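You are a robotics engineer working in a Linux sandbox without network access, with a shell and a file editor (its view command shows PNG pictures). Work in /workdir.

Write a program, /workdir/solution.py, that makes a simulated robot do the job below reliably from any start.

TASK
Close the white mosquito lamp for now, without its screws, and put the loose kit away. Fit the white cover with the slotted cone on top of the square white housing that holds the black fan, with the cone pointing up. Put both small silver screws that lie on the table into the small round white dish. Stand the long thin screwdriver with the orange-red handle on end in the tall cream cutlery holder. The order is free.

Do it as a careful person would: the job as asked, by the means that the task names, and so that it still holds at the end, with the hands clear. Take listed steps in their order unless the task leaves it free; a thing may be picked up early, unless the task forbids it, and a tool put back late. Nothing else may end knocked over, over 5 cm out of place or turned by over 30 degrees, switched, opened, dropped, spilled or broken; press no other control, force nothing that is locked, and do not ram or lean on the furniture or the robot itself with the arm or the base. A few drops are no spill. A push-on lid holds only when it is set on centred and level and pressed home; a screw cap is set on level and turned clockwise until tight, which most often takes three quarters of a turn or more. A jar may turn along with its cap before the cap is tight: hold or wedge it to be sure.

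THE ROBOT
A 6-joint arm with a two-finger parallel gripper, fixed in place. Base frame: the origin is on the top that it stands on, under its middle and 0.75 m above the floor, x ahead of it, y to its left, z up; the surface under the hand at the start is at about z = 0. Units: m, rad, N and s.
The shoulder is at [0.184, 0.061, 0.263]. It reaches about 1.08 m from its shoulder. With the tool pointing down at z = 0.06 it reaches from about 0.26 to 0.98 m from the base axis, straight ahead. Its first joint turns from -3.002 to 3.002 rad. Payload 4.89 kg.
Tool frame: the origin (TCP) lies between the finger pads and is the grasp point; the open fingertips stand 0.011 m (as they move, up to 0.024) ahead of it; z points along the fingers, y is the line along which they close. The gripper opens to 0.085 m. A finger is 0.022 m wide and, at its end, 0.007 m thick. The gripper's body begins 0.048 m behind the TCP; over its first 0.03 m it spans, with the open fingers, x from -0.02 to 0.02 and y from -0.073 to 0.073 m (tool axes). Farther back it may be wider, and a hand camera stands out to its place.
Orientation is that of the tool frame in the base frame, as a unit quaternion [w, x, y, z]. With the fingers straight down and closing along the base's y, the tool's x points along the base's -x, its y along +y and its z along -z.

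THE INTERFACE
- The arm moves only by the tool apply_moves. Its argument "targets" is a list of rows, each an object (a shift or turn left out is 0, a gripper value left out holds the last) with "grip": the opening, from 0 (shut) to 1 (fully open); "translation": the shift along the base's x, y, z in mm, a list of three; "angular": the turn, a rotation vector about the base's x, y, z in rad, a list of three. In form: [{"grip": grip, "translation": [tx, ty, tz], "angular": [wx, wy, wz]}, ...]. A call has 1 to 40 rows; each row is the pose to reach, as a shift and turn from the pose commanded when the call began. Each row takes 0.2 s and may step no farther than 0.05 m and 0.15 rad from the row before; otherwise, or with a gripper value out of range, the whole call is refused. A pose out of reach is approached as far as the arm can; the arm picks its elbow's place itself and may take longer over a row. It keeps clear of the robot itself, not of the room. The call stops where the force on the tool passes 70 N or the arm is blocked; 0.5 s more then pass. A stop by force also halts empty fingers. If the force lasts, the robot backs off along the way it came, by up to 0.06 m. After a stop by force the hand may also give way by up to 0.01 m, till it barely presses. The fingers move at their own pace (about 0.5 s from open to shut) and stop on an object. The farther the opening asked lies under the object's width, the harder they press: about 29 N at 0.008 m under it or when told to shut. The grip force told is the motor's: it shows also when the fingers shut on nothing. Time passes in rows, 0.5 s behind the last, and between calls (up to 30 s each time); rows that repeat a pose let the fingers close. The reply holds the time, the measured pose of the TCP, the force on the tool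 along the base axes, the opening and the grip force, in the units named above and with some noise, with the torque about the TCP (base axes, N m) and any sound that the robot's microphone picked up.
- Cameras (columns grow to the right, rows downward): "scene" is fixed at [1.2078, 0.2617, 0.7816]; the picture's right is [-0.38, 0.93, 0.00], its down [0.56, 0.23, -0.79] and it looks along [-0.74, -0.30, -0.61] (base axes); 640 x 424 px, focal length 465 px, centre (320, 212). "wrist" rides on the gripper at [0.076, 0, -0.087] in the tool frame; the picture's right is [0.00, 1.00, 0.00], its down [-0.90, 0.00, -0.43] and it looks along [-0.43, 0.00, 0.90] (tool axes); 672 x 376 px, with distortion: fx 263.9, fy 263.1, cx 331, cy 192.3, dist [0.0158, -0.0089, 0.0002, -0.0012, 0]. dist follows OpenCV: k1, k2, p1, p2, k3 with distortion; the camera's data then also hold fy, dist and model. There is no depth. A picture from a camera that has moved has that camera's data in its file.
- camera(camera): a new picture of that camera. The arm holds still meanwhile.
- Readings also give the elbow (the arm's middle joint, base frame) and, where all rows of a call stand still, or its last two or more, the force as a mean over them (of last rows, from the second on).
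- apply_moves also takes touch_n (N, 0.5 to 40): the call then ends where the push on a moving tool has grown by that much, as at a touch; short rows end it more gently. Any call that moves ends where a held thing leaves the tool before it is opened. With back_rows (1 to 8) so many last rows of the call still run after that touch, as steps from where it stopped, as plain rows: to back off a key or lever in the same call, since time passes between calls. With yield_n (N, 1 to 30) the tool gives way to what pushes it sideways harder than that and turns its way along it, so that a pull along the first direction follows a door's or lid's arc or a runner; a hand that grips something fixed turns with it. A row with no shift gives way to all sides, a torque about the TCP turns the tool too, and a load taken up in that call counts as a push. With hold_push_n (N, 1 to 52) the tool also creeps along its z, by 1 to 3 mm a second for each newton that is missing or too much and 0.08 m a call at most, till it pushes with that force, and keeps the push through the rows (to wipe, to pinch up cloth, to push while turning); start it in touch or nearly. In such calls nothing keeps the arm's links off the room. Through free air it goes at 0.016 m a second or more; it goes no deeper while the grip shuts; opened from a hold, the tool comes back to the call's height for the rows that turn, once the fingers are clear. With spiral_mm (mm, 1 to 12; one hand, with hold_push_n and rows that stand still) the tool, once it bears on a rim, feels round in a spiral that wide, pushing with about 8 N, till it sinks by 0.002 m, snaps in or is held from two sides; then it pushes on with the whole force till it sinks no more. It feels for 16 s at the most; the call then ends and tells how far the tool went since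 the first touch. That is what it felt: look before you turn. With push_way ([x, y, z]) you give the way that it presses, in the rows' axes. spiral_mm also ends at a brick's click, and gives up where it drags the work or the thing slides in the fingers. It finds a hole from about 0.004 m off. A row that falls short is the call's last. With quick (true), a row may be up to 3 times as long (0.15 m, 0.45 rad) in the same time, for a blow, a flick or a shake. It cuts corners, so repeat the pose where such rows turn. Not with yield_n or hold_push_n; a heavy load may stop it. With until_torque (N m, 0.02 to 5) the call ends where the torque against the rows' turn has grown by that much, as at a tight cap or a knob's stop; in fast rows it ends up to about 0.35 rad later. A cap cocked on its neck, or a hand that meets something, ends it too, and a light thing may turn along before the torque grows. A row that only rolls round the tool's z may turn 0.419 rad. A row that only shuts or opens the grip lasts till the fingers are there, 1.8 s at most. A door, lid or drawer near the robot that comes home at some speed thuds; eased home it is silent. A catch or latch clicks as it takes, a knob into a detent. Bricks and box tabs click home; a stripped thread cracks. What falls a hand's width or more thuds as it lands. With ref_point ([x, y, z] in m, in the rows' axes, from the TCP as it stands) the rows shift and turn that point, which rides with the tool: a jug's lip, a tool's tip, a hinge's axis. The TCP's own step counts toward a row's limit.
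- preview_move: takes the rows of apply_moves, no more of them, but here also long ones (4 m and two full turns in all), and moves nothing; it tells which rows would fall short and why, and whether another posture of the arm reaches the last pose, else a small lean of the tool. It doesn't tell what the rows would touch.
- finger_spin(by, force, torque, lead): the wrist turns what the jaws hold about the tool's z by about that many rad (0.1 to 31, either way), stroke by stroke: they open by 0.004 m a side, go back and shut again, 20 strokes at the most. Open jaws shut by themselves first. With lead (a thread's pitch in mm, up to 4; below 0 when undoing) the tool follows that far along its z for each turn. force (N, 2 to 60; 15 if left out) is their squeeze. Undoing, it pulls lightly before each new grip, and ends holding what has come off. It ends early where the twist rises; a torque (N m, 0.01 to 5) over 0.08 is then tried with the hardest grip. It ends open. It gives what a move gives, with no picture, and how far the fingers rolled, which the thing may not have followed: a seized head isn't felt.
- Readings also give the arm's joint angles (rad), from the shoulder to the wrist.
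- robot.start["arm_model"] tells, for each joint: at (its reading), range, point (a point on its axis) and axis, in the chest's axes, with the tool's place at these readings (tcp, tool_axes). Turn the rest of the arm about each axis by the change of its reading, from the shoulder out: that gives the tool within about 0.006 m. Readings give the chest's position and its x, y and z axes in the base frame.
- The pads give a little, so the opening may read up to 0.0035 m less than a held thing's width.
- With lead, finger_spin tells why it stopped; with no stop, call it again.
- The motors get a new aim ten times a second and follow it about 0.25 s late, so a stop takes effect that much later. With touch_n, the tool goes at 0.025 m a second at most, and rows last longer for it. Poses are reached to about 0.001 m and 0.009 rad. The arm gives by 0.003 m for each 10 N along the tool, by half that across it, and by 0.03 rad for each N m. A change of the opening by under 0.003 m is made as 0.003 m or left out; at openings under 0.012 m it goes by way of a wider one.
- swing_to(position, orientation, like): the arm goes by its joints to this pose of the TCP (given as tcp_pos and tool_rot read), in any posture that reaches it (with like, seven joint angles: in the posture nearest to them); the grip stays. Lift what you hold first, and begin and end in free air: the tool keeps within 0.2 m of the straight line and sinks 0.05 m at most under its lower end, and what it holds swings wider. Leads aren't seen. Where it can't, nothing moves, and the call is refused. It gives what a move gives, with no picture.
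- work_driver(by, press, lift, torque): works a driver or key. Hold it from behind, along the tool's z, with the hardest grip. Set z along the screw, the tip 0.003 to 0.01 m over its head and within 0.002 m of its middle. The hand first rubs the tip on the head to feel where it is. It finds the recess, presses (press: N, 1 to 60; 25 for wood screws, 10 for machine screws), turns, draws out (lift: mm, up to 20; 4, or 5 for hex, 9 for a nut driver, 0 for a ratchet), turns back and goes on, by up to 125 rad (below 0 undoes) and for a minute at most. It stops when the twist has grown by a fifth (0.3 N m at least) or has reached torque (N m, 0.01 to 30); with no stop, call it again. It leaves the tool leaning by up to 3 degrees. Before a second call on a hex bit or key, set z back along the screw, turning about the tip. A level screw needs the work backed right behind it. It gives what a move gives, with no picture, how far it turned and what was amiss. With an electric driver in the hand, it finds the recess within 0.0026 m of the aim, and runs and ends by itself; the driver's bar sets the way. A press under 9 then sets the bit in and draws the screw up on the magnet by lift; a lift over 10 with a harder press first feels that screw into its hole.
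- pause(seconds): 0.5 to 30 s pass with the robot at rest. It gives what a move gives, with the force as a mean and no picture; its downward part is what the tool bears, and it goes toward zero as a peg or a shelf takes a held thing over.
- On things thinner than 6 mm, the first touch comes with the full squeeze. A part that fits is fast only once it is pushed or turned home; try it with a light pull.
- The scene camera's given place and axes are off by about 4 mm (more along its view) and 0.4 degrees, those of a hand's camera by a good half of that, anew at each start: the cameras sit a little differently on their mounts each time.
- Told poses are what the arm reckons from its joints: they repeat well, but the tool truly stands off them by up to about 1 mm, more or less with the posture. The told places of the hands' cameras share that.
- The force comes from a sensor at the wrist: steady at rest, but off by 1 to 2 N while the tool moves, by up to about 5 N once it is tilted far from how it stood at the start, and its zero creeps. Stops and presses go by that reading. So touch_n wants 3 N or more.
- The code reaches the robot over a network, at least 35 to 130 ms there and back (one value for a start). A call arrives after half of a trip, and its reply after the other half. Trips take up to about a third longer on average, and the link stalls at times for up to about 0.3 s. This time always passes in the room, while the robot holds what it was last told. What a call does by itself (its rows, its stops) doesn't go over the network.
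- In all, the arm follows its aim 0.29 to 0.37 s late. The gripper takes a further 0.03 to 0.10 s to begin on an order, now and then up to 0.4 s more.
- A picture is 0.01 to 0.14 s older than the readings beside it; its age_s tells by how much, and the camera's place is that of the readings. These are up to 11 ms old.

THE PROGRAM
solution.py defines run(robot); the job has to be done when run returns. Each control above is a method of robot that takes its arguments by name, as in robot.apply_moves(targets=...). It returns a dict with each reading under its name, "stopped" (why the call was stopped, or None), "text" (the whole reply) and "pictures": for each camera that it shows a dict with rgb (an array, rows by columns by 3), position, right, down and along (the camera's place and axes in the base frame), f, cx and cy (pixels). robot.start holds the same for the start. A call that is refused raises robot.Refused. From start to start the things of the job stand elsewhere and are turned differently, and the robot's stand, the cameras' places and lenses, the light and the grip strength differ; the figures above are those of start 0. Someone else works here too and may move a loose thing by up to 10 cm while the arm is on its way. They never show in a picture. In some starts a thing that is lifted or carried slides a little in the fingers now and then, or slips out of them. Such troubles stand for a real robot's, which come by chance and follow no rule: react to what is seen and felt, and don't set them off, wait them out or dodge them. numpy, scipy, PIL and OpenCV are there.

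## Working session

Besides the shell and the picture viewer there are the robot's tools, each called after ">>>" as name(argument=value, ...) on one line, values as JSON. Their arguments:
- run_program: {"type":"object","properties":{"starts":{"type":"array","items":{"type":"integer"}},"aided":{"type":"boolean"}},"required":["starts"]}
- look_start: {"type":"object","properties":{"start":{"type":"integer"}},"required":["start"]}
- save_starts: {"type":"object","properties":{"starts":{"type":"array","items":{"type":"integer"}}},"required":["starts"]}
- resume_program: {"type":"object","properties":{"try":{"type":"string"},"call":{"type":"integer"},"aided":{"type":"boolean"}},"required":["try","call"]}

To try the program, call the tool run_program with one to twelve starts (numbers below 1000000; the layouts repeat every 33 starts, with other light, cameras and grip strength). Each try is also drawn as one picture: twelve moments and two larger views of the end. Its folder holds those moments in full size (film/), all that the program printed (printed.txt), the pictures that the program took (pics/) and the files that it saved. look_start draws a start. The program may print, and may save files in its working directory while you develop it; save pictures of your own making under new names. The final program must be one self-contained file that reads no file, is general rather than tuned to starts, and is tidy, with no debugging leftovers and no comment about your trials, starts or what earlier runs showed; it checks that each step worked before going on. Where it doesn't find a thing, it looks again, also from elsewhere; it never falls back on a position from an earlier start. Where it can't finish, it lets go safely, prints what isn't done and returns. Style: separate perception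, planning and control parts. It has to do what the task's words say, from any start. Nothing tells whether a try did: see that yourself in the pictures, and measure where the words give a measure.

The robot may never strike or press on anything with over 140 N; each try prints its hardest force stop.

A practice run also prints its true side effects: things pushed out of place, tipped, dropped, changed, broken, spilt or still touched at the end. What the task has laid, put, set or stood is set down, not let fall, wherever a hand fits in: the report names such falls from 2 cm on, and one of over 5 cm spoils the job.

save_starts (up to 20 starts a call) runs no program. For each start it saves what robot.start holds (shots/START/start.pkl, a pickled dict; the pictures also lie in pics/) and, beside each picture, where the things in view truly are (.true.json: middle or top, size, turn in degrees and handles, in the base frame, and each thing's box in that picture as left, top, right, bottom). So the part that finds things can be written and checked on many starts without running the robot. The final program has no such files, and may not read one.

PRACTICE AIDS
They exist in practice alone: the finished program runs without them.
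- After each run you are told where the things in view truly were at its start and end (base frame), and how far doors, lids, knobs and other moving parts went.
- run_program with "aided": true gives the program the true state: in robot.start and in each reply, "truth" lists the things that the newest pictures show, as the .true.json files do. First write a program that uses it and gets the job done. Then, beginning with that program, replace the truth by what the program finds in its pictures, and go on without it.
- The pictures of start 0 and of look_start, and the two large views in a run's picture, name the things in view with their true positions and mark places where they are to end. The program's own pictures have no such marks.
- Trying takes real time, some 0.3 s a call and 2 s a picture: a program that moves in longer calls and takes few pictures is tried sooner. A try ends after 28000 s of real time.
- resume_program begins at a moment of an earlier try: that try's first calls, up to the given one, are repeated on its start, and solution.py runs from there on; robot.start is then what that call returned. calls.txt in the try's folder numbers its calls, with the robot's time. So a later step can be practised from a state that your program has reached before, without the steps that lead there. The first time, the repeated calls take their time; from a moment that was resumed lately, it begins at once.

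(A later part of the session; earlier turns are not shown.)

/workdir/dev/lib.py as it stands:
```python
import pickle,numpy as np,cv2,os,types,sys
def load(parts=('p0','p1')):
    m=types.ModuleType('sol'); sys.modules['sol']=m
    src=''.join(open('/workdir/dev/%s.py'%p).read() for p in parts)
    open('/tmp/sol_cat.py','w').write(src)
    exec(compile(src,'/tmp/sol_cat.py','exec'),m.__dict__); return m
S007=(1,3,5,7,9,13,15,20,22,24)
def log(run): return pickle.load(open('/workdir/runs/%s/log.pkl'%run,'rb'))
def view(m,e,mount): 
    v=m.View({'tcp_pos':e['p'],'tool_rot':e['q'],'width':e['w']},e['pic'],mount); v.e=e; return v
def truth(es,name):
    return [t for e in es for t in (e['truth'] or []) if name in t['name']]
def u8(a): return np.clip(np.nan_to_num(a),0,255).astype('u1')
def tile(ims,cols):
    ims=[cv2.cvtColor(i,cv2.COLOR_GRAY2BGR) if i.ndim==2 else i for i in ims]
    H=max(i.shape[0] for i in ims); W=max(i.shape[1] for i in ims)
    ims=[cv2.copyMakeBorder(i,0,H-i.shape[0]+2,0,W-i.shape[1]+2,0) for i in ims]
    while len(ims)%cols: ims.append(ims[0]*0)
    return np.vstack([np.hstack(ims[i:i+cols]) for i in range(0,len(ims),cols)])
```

View /tmp/a.png

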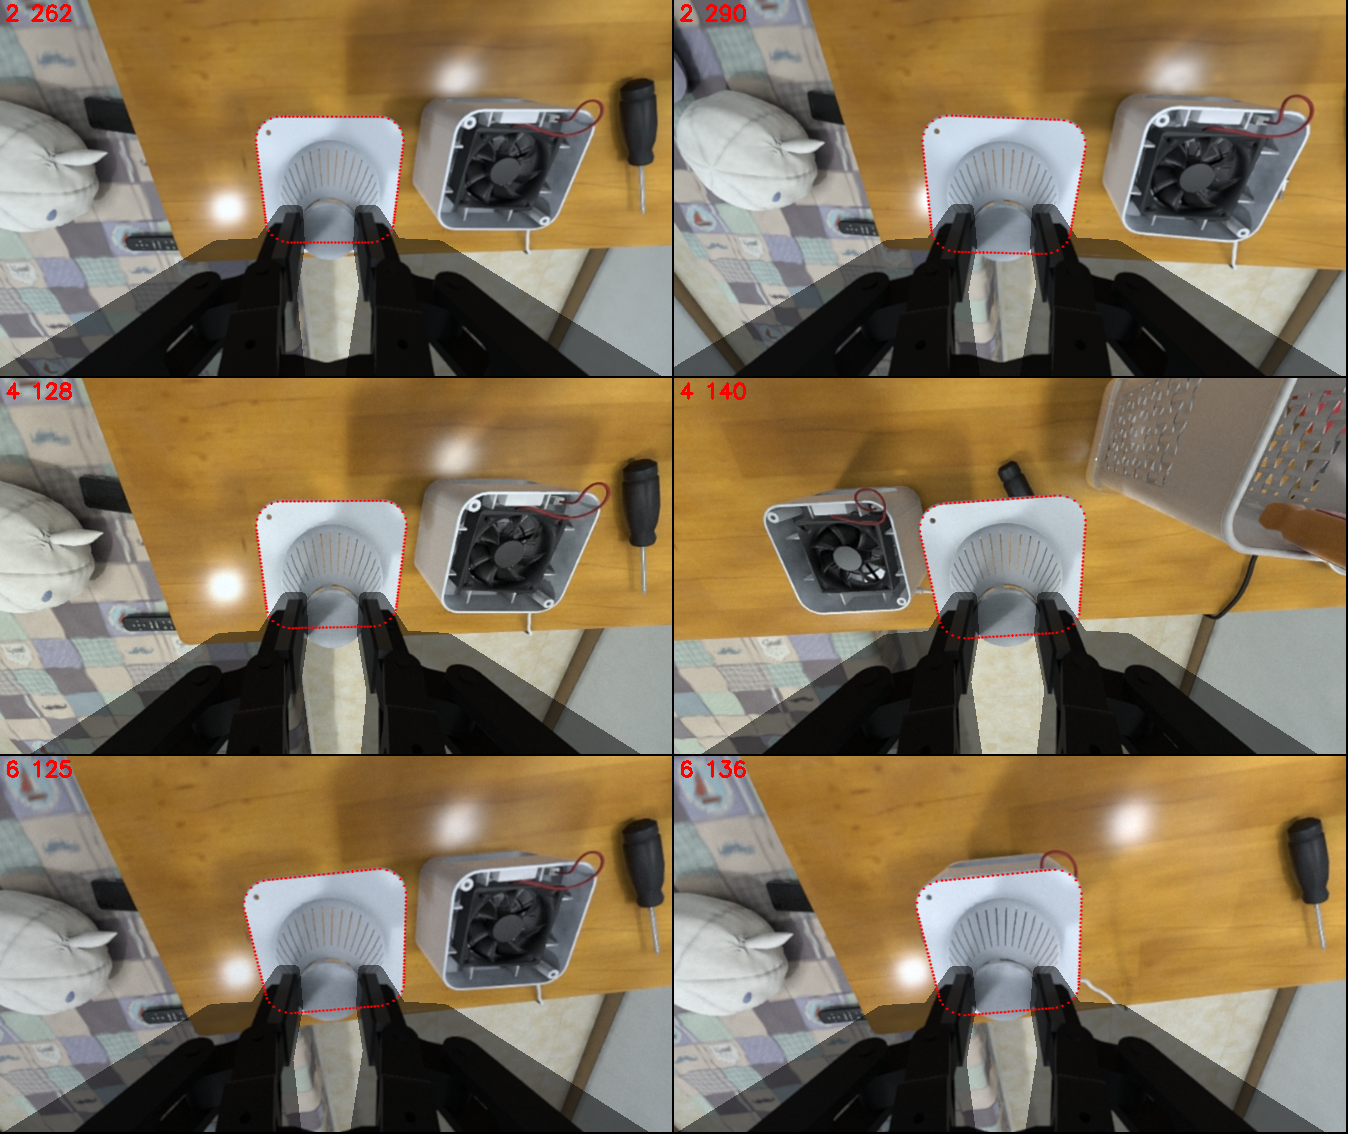

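```bash
cd /workdir && python3 - <<'E'
import sys,re; sys.path.insert(0,'/workdir/dev')
from lib import *
for run in ['010_start0']+['017_start%d'%s for s in (2,4,6,8,10)]:
    L=log(run); a=next(i for i,e in enumerate(L) if 'pick_cover/take/grasp' in e['tag'])
    print(run,[t['size'] for t in truth(L[a:a+6],'cone cover')][-1])
    print('   ',' '.join('%.1f:w%.1f/%s'%(e['t']-L[a-1]['t'],e['w']*1e3,(re.findall(r'grasp_force: (\S+)',e['text']) or ['-'])[0]) for e in L[a:a+14] if e['call']!='camera'))
E
python3 dev/show.py 017_start6 pick_cover/take 22 +cover +housing +lead
```

```text
010_start0 [0.097, 0.097, 0.055]
    1.8:w33.2/28.5 3.1:w33.2/28.7 5.5:w33.2/29.4 6.7:w33.2/28.7 9.0:w33.2/28.8 12.2:w33.2/28.9 13.4:w33.2/28.7 14.6:w33.2/28.4 15.7:w33.2/28.7 16.9:w32.8/28.3 21.3:w32.8/28.7 22.8:w53.9/0.2 24.0:w53.9/0.1
017_start2 [0.097, 0.097, 0.055]
    2.0:w30.0/37.3 3.4:w30.0/37.9 5.6:w30.0/37.8 6.7:w30.0/38.0 10.1:w29.6/37.8 12.2:w29.6/38.0 14.7:w30.0/37.9 19.5:w32.8/37.7 22.9:w32.8/38.0 26.3:w32.8/38.0 27.5:w32.8/37.8 29.6:w32.8/37.6 31.7:w32.8/37.6
017_start4 [0.097, 0.097, 0.055]
    1.6:w29.6/36.5 2.9:w29.6/36.1 5.0:w29.6/36.8 6.1:w29.6/36.8 9.4:w31.7/36.8 11.4:w31.7/36.7 14.1:w31.7/36.1 18.8:w32.8/37.1 22.1:w32.8/36.2 39.8:w32.8/36.9 40.9:w32.8/36.3 43.0:w32.8/37.3 44.2:w32.8/37.1
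017_start6 [0.097, 0.097, 0.055]
    1.7:w32.0/42.5 3.2:w32.0/42.1 6.4:w32.0/41.7 7.6:w32.0/41.7 11.0:w32.0/41.7 13.2:w32.0/41.8 15.8:w32.0/41.0 20.6:w32.8/42.1 24.0:w32.8/42.5 25.3:w32.8/42.2 27.5:w32.8/41.9 28.9:w32.8/41.7 32.0:w32.8/42.3
017_start8 [0.097, 0.097, 0.055]
    1.7:w32.0/23.3 3.0:w32.0/22.4 7.7:w32.0/22.5 8.7:w32.0/23.1 12.3:w32.0/23.0 14.4:w32.0/22.8 16.8:w32.0/23.0 21.4:w32.0/22.7 24.9:w32.0/22.6 25.9:w32.0/22.9 28.0:w32.0/22.8 30.0:w32.0/22.9 31.4:w54.4/0.2
017_start10 [0.097, 0.097, 0.055]
    1.6:w30.8/21.8 2.9:w30.8/21.5 5.1:w30.8/21.9 6.1:w30.8/22.3 9.4:w30.8/21.5 11.5:w30.4/21.8 14.2:w30.4/22.1 19.0:w32.8/21.4 22.3:w32.8/22.0 24.3:w32.8/21.8 25.4:w32.8/21.8 27.5:w32.8/22.2 29.4:w32.8/22.0
121 pick_co/take/grasp  541.1 -477.0 71.9 -35 -0 w32 F2.8   |540 -477 27 y61 t0 |612 -218 40 y87 t0
122 pick_co/take  540.9 -477.1 101.0 -35 -0 w32 F-0.3   |540 -477 56 y61 t0 |612 -218 40 y87 t0
123 seat_co/go  594.7 -353.2 174.1 -7 0 w32 F-0.5   |593 -353 129 y88 t0 |612 -218 40 y87 t0
125 seat_co/look cam 594.6 -353.3 174.1 -8 0 w32 F-0.4   |593 -353 129 y88 t0 |612 -218 40 y87 t0 |lead x560 y-172 z87
126 seat_co/press_h/go  589.5 -193.6 179.6 -8 -0 w32 F-0.4   |589 -194 135 y87 t0 |612 -218 40 y87 t0 |lead x560 y-172 z87
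127 seat_co/press_h/weight  589.5 -193.8 179.5 -8 -0 w32 F-0.4   |589 -194 135 y87 t0 |612 -218 40 y87 t0 |lead x560 y-172 z87
128 seat_co/press_h/feel  588.7 -193.8 157.4 -8 -1 w32 F0.0   |588 -194 113 y87 t0 |612 -218 40 y87 t0 |lead x560 y-172 z87
129 seat_co/press_h/feel  611.4 -217.9 157.0 -9 -0 w33 F-0.5   |611 -218 112 y87 t0 |612 -218 40 y87 t0 |lead x560 y-172 z87
130 seat_co/press_h/feel  612.5 -218.5 145.9 -8 -0 w33 F5.4  snap |612 -219 101 y87 t0 |612 -218 40 y87 t0 |lead x562 y-173 z81
131 seat_co/press_h  611.8 -219.0 146.2 -8 0 w33 F1.0   |611 -219 101 y87 t0 |611 -219 40 y87 t0 |lead x561 y-173 z81
132 seat_co/press_h/weight  611.8 -219.0 146.2 -8 0 w33 F0.5   |611 -219 101 y87 t0 |611 -219 40 y87 t0 |lead x561 y-173 z81
133 seat_co  611.5 -219.0 176.1 -8 -0 w33 F-2.5   |611 -219 131 y87 t0 |611 -219 70 y87 t0 |lead x561 y-173 z111
134 seat_co/go  591.6 -352.2 179.9 -8 -0 w33 F-2.0   |591 -352 135 y87 t0 |591 -352 74 y87 t0 |lead x542 y-306 z115
136 seat_co/look cam 591.6 -352.1 179.9 -8 -0 w33 F-1.9   |591 -352 135 y87 t0 |591 -352 74 y87 t0 |lead x542 y-306 z115
137 seat_co/locate/go  633.3 -221.0 242.8 -8 -0 w33 F-2.3   |633 -221 198 y88 t0 |633 -221 137 y88 t0 |lead x583 y-175 z178
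139 seat_co/locate/look cam 633.3 -221.1 242.8 -8 -0 w33 F-2.3   |632 -221 198 y88 t0 |633 -221 137 y88 t0 |lead x583 y-175 z178
140 seat_co/locate/go  613.2 -210.7 305.2 79 1 w33 F-1.8   |613 -212 260 y174 t1 |613 -214 199 y174 t1 |lead x565 y-244 z249
142 seat_co/locate/look cam 613.2 -210.7 305.2 79 1 w33 F-1.7   |613 -212 260 y174 t1 |613 -214 199 y174 t1 |lead x565 y-244 z249
```

```bash
cd /workdir && ls && ls dev && wc -l dev/p*.py
```

```text
dev
pics
runs
shots
solution.py
start0
base.py
build.sh
dishset.py
e1.py
e2.py
e3.py
e4.py
exp.sh
exp_head.py
geo.py
inhand.py
lib.py
m1.png
m2.png
mont.py
mounts.pkl
mp.py
p0.py
p1.py
p2.py
p3.py
p4.py
p5.py
replay.py
shim.py
show.py
summ.py
t1.py
t2.py
t3.py
t4.py
tags.py
z1.py
z2.py
z3.py
  186 dev/p0.py
   98 dev/p1.py
  164 dev/p2.py
  202 dev/p3.py
  255 dev/p4.py
  462 dev/p5.py
 1367 total
```

```bash
cd /workdir && cat dev/p0.py dev/p1.py dev/p2.py
```

```text
"""Close the mosquito lamp, put its two screws into the dish, stand the screwdriver in the holder.

Units are metres, radians and newtons, in the robot's base frame, whose z = 0 is the table top.
The parts are: the known shapes, perception, planning, control, and the job that ties them up.
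"""
from dataclasses import dataclass, replace
from itertools import product

import cv2
import numpy as np
from scipy import ndimage
from scipy.optimize import least_squares
from scipy.spatial.transform import Rotation

UP = np.array([0.0, 0.0, 1.0])
TOOL_DOWN = np.diag([-1.0, 1.0, -1.0])


class Trouble(Exception):
    """A step did not work out."""


class Lost(Trouble):
    """A thing is not where it was thought to be."""


def heading(angle):
    """The level unit vector at this angle from the base's x."""
    return np.array([np.cos(angle), np.sin(angle), 0.0])


def wrap(angle, period=2 * np.pi):
    return (angle + period / 2) % period - period / 2


def turn(yaw, pitch=0.0, roll=0.0):
    return Rotation.from_euler("ZYX", [yaw, pitch, roll]).as_matrix()


@dataclass(frozen=True)
class Pose:
    """A place and a turn. For the tool, zero angles mean fingers down, camera toward the robot."""
    position: np.ndarray
    yaw: float = 0.0
    pitch: float = 0.0
    roll: float = 0.0

    @classmethod
    def from_axes(cls, position, axes):
        return cls(np.array(position, float), *Rotation.from_matrix(axes).as_euler("ZYX"))

    @classmethod
    def from_vector(cls, vector):
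        return cls(np.array(vector[:3], float), *vector[3:])

    @classmethod
    def of_tool(cls, reply):
        w, x, y, z = reply["tool_rot"]
        return cls.from_axes(reply["tcp_pos"], Rotation.from_quat([x, y, z, w]).as_matrix() @ TOOL_DOWN)

    @property
    def axes(self):
        return turn(self.yaw, self.pitch, self.roll)

    @property
    def vector(self):
        return np.r_[self.position, self.yaw, self.pitch, self.roll]

    def to_base(self, points):
        return np.asarray(points) @ self.axes.T + self.position

    def to_local(self, points):
        return (np.asarray(points) - self.position) @ self.axes

    def compose(self, local):
        """The pose in the base frame of one that is given in this pose's axes."""
        return Pose.from_axes(self.to_base(local.position), self.axes @ local.axes)

    def relate(self, other):
        """Another pose in this pose's axes."""
        return Pose.from_axes(self.to_local(other.position), self.axes.T @ other.axes)

    def shifted(self, shift):
        return replace(self, position=self.position + shift)

    def at_height(self, z):
        return self.shifted((z - self.position[2]) * UP)


# ----------------------------------------------------------------------------------------------
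# Shapes of the hand and of the things
# ----------------------------------------------------------------------------------------------
# Points of the hand are given in the axes of its Pose: x away from the camera, y along the
# closing line, z back from the fingertips.

MAX_OPENING = 0.085
PAD_HALF_WIDTH = 0.011
CAMERA_PLACE = np.array([-0.076, 0.0, 0.087])
CAMERA_LEAN = 0.445
WRIST_BACK = 0.242
WRIST_AHEAD = 0.1
WRIST_ASIDE = 0.133


def fingertip_reach(opening):
    """How far the fingertips stand ahead of the TCP."""
    return float(np.interp(opening, [0.017, 0.032, 0.051, 0.085], [0.0241, 0.0234, 0.0207, 0.0108]))


def finger_corners(opening, side):
    """Corners of two hulls that together hold one finger: its pad and its links."""
    inner, tip = opening / 2, -fingertip_reach(opening)
    pad = [(inner, tip), (inner + 0.008, tip), (inner + 0.014, tip + 0.036), (inner, tip + 0.045)]
    links = [(inner, tip + 0.036), (inner + 0.024, tip + 0.038), (0.066 + inner / 5, 0.062), (0.004, 0.062)]
    return [np.array([(x, side * y, z) for y, z in part for x in (-half, half)])
            for part, half in ((pad, PAD_HALF_WIDTH), (links, 0.018))]


def hand_balls(opening):
    """Balls (x, y, z, radius) that together fill the hand, its camera and the wrist."""
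    inner, tip = opening / 2, -fingertip_reach(opening)
    balls = [(0, 0, z, 0.042) for z in np.arange(0.12, 0.25, 0.03)]
    balls += [(-0.08, 0, 0.096, 0.023), (-0.05, 0, 0.118, 0.012), (0.043, 0, 0.092, 0.021), (0.043, 0, 0.112, 0.021)]
    for side in (-1, 1):
        balls += [(x, side * (inner + 0.005), tip + z, 0.006) for x in (-0.006, 0.006) for z in (0.006, 0.018, 0.03)]
        balls += [(0, side * y, z, 0.012) for y, z in np.linspace((inner + 0.012, tip + 0.044),
                                                                  (0.051 + inner / 4, 0.066), 4)]
        balls += [(0, side * 0.02, 0.075, 0.027), (0, side * (0.035 + inner / 1.6), 0.082, 0.012)]
    return np.array(balls)


@dataclass(frozen=True)
class Outline:
    """The level, rounded rectangle by which a thing is recognised: a plate's edge or a wall's rim."""
    name: str
    half: tuple
    corner: float
    height: float
    top: float
    is_rim: bool
    dark_middle: bool = False

    @property
    def core(self):
        return np.array([self.half[0] - self.corner, self.half[1] - self.corner, 0.0])

    @property
    def yaws(self):
        """The turns in which the outline looks different."""
        if not self.core.any():
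            return np.zeros(1)
        return np.radians(np.arange(0, 90 if self.half[0] == self.half[1] else 180, 5))

    def points(self, count):
        """Points along the outline and their outward normals, in the thing's own axes."""
        points = np.array([heading((i + 0.5) * 2 * np.pi / count) for i in range(count)]) * max(self.half) * 1.1
        nearest = np.clip(points, -self.core, self.core)
        normals = points - nearest
        normals /= np.linalg.norm(normals, axis=1, keepdims=True)
        return nearest + self.corner * normals, normals

    def distance(self, local):
        """Level distance of points from the outline; below zero inside."""
        beyond = np.abs(local[..., :2]) - self.core[:2]
        return (np.linalg.norm(np.maximum(beyond, 0), axis=-1)
                + np.minimum(beyond.max(axis=-1), 0) - self.corner)


COVER = Outline("cover", (0.0485, 0.0485), 0.0176, 0.0084, top=0.055, is_rim=False)
HOUSING = Outline("housing", (0.0475, 0.0475), 0.0163, 0.0799, top=0.082, is_rim=True, dark_middle=True)
HOLDER = Outline("holder", (0.0453, 0.0423), 0.0153, 0.1791, top=0.207, is_rim=True)
DISH = Outline("dish", (0.0505, 0.0505), 0.0505, 0.0218, top=0.023, is_rim=False)
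OUTLINES = (COVER, HOUSING, HOLDER, DISH)

COVER_LIP = 0.006
COVER_SEATED = HOUSING.height - COVER_LIP + COVER.height
HOLE_OFFSET = 0.0397
KNOB_WIDTH = 0.032
HOLDER_FLOOR = 0.022
DISH_FLOOR = 0.004
SCREW_COUNT = 2
SCREW_LENGTH = 0.024
DRIVER_LENGTH = 0.185
DRIVER_HANDLE = 0.052
DRIVER_AXIS_HEIGHT = 0.009
DRIVER_DROOP = 0.035


# ----------------------------------------------------------------------------------------------
# Perception
# ----------------------------------------------------------------------------------------------

class View:
    """One picture of the wrist camera. The mount's error (shift, turn) is shared by all views."""

    def __init__(self, reply, picture, mount):
        self.mount = mount
        self.tool = Pose.of_tool(reply)
        self.told_centre = np.array(picture["position"], float)
        self.told_axes = Rotation.from_matrix(
            np.column_stack([picture["right"], picture["down"], picture["along"]])).as_matrix()
        self.lens = np.array([[picture["f"], 0, picture["cx"]], [0, picture["fy"], picture["cy"]], [0, 0, 1]])
        self.distortion = np.array(picture["dist"], float)
        rgb = picture["rgb"].astype(np.float32)
        red, green, self.blue = cv2.split(rgb)
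        self.grey = (red + green + self.blue) / 3
        self.paleness = (self.blue + 1) / (3 * self.grey + 3)
        self.redness = (red - green) / (3 * self.grey + 30)
        self.clear = np.ones(rgb.shape[:2], np.uint8)
        for side in (-1, 1):
            for corners in finger_corners(reply["width"], side):
                self.blank(self.tool.to_base(corners))

    @property
    def centre(self):
        return self.told_centre + self.told_axes @ self.mount[:3]

    @property
    def axes(self):
        return self.told_axes @ Rotation.from_rotvec(self.mount[3:]).as_matrix()

    def blank(self, corners):
        """Leave out what the hull of these points hides."""
        hull = cv2.convexHull(np.round(self.project(corners)).astype(np.int32))
        cv2.fillConvexPoly(self.clear, hull, 0)
        cv2.polylines(self.clear, [hull], True, 0, 8)

    def project(self, points):
        local = (points - self.centre) @ self.axes
        depth = np.maximum(local[..., 2], 1e-3)
        x, y = np.clip(local[..., 0] / depth, -2, 2), np.clip(local[..., 1] / depth, -2, 2)
        k1, k2, p1, p2, k3 = self.distortion
        r = np.minimum(x * x + y * y, 3)
        gain = 1 + r * (k1 + r * (k2 + r * k3))
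        u = x * gain + 2 * p1 * x * y + p2 * (r + 2 * x * x)
        v = y * gain + 2 * p2 * x * y + p1 * (r + 2 * y * y)
        return np.stack([u, v], -1) * self.lens.diagonal()[:2] + self.lens[:2, 2]

    def sights(self, points):
        """Lines of sight to points, in the camera's own axes."""
        return (points - self.centre) @ self.axes

    def meet(self, sights, plane):
        """Where lines of sight meet the x-y plane of a pose, in that pose's axes."""
        origin, rays = plane.to_local(self.centre), sights @ self.axes.T @ plane.axes
        return origin - rays * origin[2] / rays[:, 2:]

    def pixel_size(self, point):
        return np.linalg.norm(point - self.centre) / self.lens[0, 0]

    def is_steep(self, points):
        """Whether points are seen from well above."""
        rays = self.centre - points
        return rays[..., 2] > 0.55 * np.linalg.norm(rays, axis=-1)

    def from_above(self, points, image):
        """Like sample, but only where the points are seen steeply."""
        return np.where(self.is_steep(points), self.sample(points, image), np.float32(np.nan))

    def sample(self, points, image):
        """The image's values at a two-dimensional array of points; NaN where they aren't seen."""
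        u, v = np.moveaxis(self.project(points).astype(np.float32), -1, 0).copy()
        values = cv2.remap(image, u, v, cv2.INTER_CUBIC, borderMode=cv2.BORDER_REPLICATE)
        values[cv2.remap(self.clear, u, v, cv2.INTER_NEAREST) == 0] = np.nan
        return values


class Grid:
    """A level raster of points; rows run along the base's x and columns along its y."""

    def __init__(self, low, high, step):
        self.low, self.step = np.array(low[:2], float), step
        self.shape = tuple(np.ceil((np.array(high[:2]) - self.low) / step).astype(int) + 1)

    @classmethod
    def around(cls, point, radius, step):
        return cls(point[:2] - radius, point[:2] + radius, step)

    def points(self, z):
        x, y = np.indices(self.shape) * self.step + self.low[:, None, None]
        return np.stack([x, y, np.full(self.shape, z)], -1)

    def place(self, cell, z):
        return np.r_[self.low + np.asarray(cell) * self.step, z]


def shift_image(image, offset):
    """The image as it is read at this offset in cells; NaN where that lies outside."""
    matrix = np.array([[1, 0, -offset[1]], [0, 1, -offset[0]]], np.float32)
    return cv2.warpAffine(image, matrix, image.shape[::-1], borderValue=np.nan)


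def mean_seen(layers, fill=0.0):
    """The mean over the first axis of all that isn't NaN."""
    layers = np.asarray(layers)
    count = np.isfinite(layers).sum(axis=0)
    return np.where(count > 0, np.nansum(layers, axis=0) / np.maximum(count, 1), fill).astype(np.float32)


def edge_strength(inside, on, outside, is_rim):
    """How well three readings across a line show a bright rim, or the edge of a bright plate."""
    return on - np.maximum(inside, outside) if is_rim else inside - outside


def propose_outlines(views, outline, grid, count=8):
    """Rough poses at which the views' edges follow the outline, best first."""
    plane = grid.points(outline.height)
    tops = [view.from_above(plane, np.log(view.blue + 20)) for view in views]
    ways, margin = 16, int(1.5 * max(outline.half) / grid.step)
    evidence = []
    for way in range(ways):
        across = heading(way * 2 * np.pi / ways) * 0.003 / grid.step
        strength = [edge_strength(shift_image(top, -across), top, shift_image(top, across), outline.is_rim)
                    for top in tops]
        mean = mean_seen(np.clip(np.array(strength) / (0.1 if outline.is_rim else 0.4), 0, 1))
        evidence.append(np.pad(ndimage.maximum_filter(mean, 2), margin))

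    points, normals = outline.points(48)
    yaws = outline.yaws
    scores = np.zeros((len(yaws), *grid.shape), np.float32)
    for score, yaw in zip(scores, yaws):
        cells = np.round(points @ turn(yaw).T / grid.step).astype(int) + margin
        angles = np.arctan2(normals[:, 1], normals[:, 0]) + yaw
        for (row, column, _), way in zip(cells, np.round(angles * ways / (2 * np.pi)).astype(int) % ways):
            score += evidence[way][row:row + grid.shape[0], column:column + grid.shape[1]]

    best = scores.max(axis=0)
    peaks = np.argwhere((best == ndimage.maximum_filter(best, margin)) & (best > 0.25 * len(points)))
    peaks = sorted(peaks, key=lambda cell: -best[tuple(cell)])[:count]
    return [Pose(grid.place(cell, outline.height), yaws[scores[:, cell[0], cell[1]].argmax()]) for cell in peaks]


def trace_outline(view, outline, pose, reach):
    """Seek the edge across the outline. Gives the sights to it, and the share that is in view."""
    points, normals = outline.points(120)
    points, normals = pose.to_base(points), normals @ pose.axes.T
    step = view.pixel_size(pose.position) / 4
    gap = max(5, int(0.002 / step)) if outline.is_rim else 4
    offsets = np.arange(-int(reach / step) - gap - 1, int(reach / step) + gap + 2) * step
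    profiles = view.sample(points[:, None] + normals[:, None] * offsets[:, None], view.blue)
    seen = np.isfinite(profiles).all(axis=1) & view.is_steep(points)
    points, normals, profiles = points[seen], normals[seen], profiles[seen]

    inside, on, outside = profiles[:, :-2 * gap], profiles[:, gap:-gap], profiles[:, 2 * gap:]
    strength = on - (inside + outside) / 2 if outline.is_rim else inside - outside
    rows, peak = np.arange(len(points)), strength[:, 1:-1].argmax(axis=1) + 1
    before, at, after = (strength[rows, peak + shift] for shift in (-1, 0, 1))
    contrast = edge_strength(inside, on, outside, outline.is_rim)[rows, peak] / (on[rows, peak] + 20)
    good = (contrast > (0.02 if outline.is_rim else 0.1)) & (at >= before) & (at >= after)
    offset = offsets[peak + gap] + step * (after - before) / np.maximum(2 * (2 * at - before - after), 1e-6)
    return view.sights((points + normals * offset[:, None])[good]), seen.mean()


def outline_errors(view, sights, outline, pose):
    """How many pixels traced edge points lie off the outline."""
    return outline.distance(view.meet(sights, pose)) / view.pixel_size(pose.position)


@dataclass(frozen=True)
class Sighting:
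    """A fitted pose, with the share of the outline in the best view and how much of that edges bear out."""
    pose: Pose
    view: View
    in_view: float
    support: float


LEVEL = np.array([1.0, 1.0, 0.0, 1.0, 0.0, 0.0])
IN_HAND = np.array([1.0, 1.0, 0.002, 1.0, 0.01, 0.01])
PERCHED = np.array([1.0, 1.0, 0.005, 1.0, 0.05, 0.05])


def fit_outline(views, outline, guess, freedom=LEVEL, reaches=(0.006, 0.003, 0.0015)):
    """Fit the outline to the views' edges. Freedom is how far each value of the pose may stray."""
    pose, free = guess, freedom > 0

    def posed(change):
        vector = guess.vector
        vector[free] += change
        return Pose.from_vector(vector)

    def errors(change):
        off = [outline_errors(view, sights, outline, posed(change)) for view, (sights, _) in zip(views, traces)]
        return np.concatenate(off + [change / freedom[free]])

    for reach in reaches:
        traces = [trace_outline(view, outline, pose, max(reach, 1.5 * view.pixel_size(pose.position)))
                  for view in views]
        start = (pose.vector - guess.vector)[free]
        pose = posed(least_squares(errors, start, loss="cauchy", f_scale=0.7, x_scale="jac", max_nfev=20).x)

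    borne_out = [np.sum(np.abs(outline_errors(view, sights, outline, pose)) < 1.2) / 120
                 for view, (sights, _) in zip(views, traces)]
    best = int(np.argmax(borne_out))
    return Sighting(pose, views[best], traces[best][1], borne_out[best] / max(traces[best][1], 1e-6))


def has_the_look(sighting, outline):
    """Whether the outline is white and its middle as light or dark as it should be."""
    view, (points, normals) = sighting.view, outline.points(48)
    edge = sighting.pose.to_base(points - normals * (0 if outline.is_rim else 0.003))[None]
    middle = sighting.pose.to_base(points * np.linspace(0.1, 0.5, 5)[:, None, None])
    inner = view.sample(middle, view.grey)
    if np.isnan(inner).all():
        return False
    is_dark = np.nanmedian(inner) < 0.42 * np.nanmedian(view.sample(edge, view.grey))
    return is_dark == outline.dark_middle and np.nanmedian(view.sample(edge, view.paleness)) > 0.26


def find_outline(views, outline, grid, freedom=LEVEL):
    """The pose of a thing anywhere on the grid, or None."""
    for guess in propose_outlines(views, outline, grid):
        joint = fit_outline(views, outline, guess, freedom)
        single = fit_outline([joint.view], outline, joint.pose, freedom)
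        if (single.in_view > 0.6 and single.support > (0.72 if outline.is_rim else 0.85)
                and has_the_look(single, outline)):
            return joint.pose
    return None


def track_outline(view, outline, pose, freedom=LEVEL, in_view=0.45):
    """The thing's exact pose if it still is within a few millimetres of this one, else None."""
    sighting = fit_outline([view], outline, pose, freedom)
    return sighting.pose if sighting.support > 0.68 and sighting.in_view > in_view else None


def calibrate_mount(views, found):
    """Correct the camera's mount so that all views agree on where the found outlines are."""
    mount, outlines = views[0].mount, list(found)
    spread = np.array([0.002] * 3 + [0.004] * 3)

    def apply(values):
        mount[:] = values[:6]
        return {outline: replace(found[outline].shifted([x, y, 0]), yaw=found[outline].yaw + yaw)
                for outline, (x, y, yaw) in zip(outlines, values[6:].reshape(-1, 3))}

    def errors(values):
        poses = apply(values)
        off = [outline_errors(view, sights, outline, poses[outline]) for view, outline, sights in traces]
        return np.concatenate(off + [values[:6] / spread, values[6:]])

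    values = np.r_[mount, np.zeros(3 * len(outlines))]
    for reach in (0.006, 0.003, 0.002):
        poses = apply(values)
        traces = [(view, outline, trace_outline(view, outline, poses[outline], reach)[0])
                  for view in views for outline in outlines]
        values = least_squares(errors, values, loss="cauchy", f_scale=0.7, x_scale="jac", max_nfev=20).x
    return apply(values)
```

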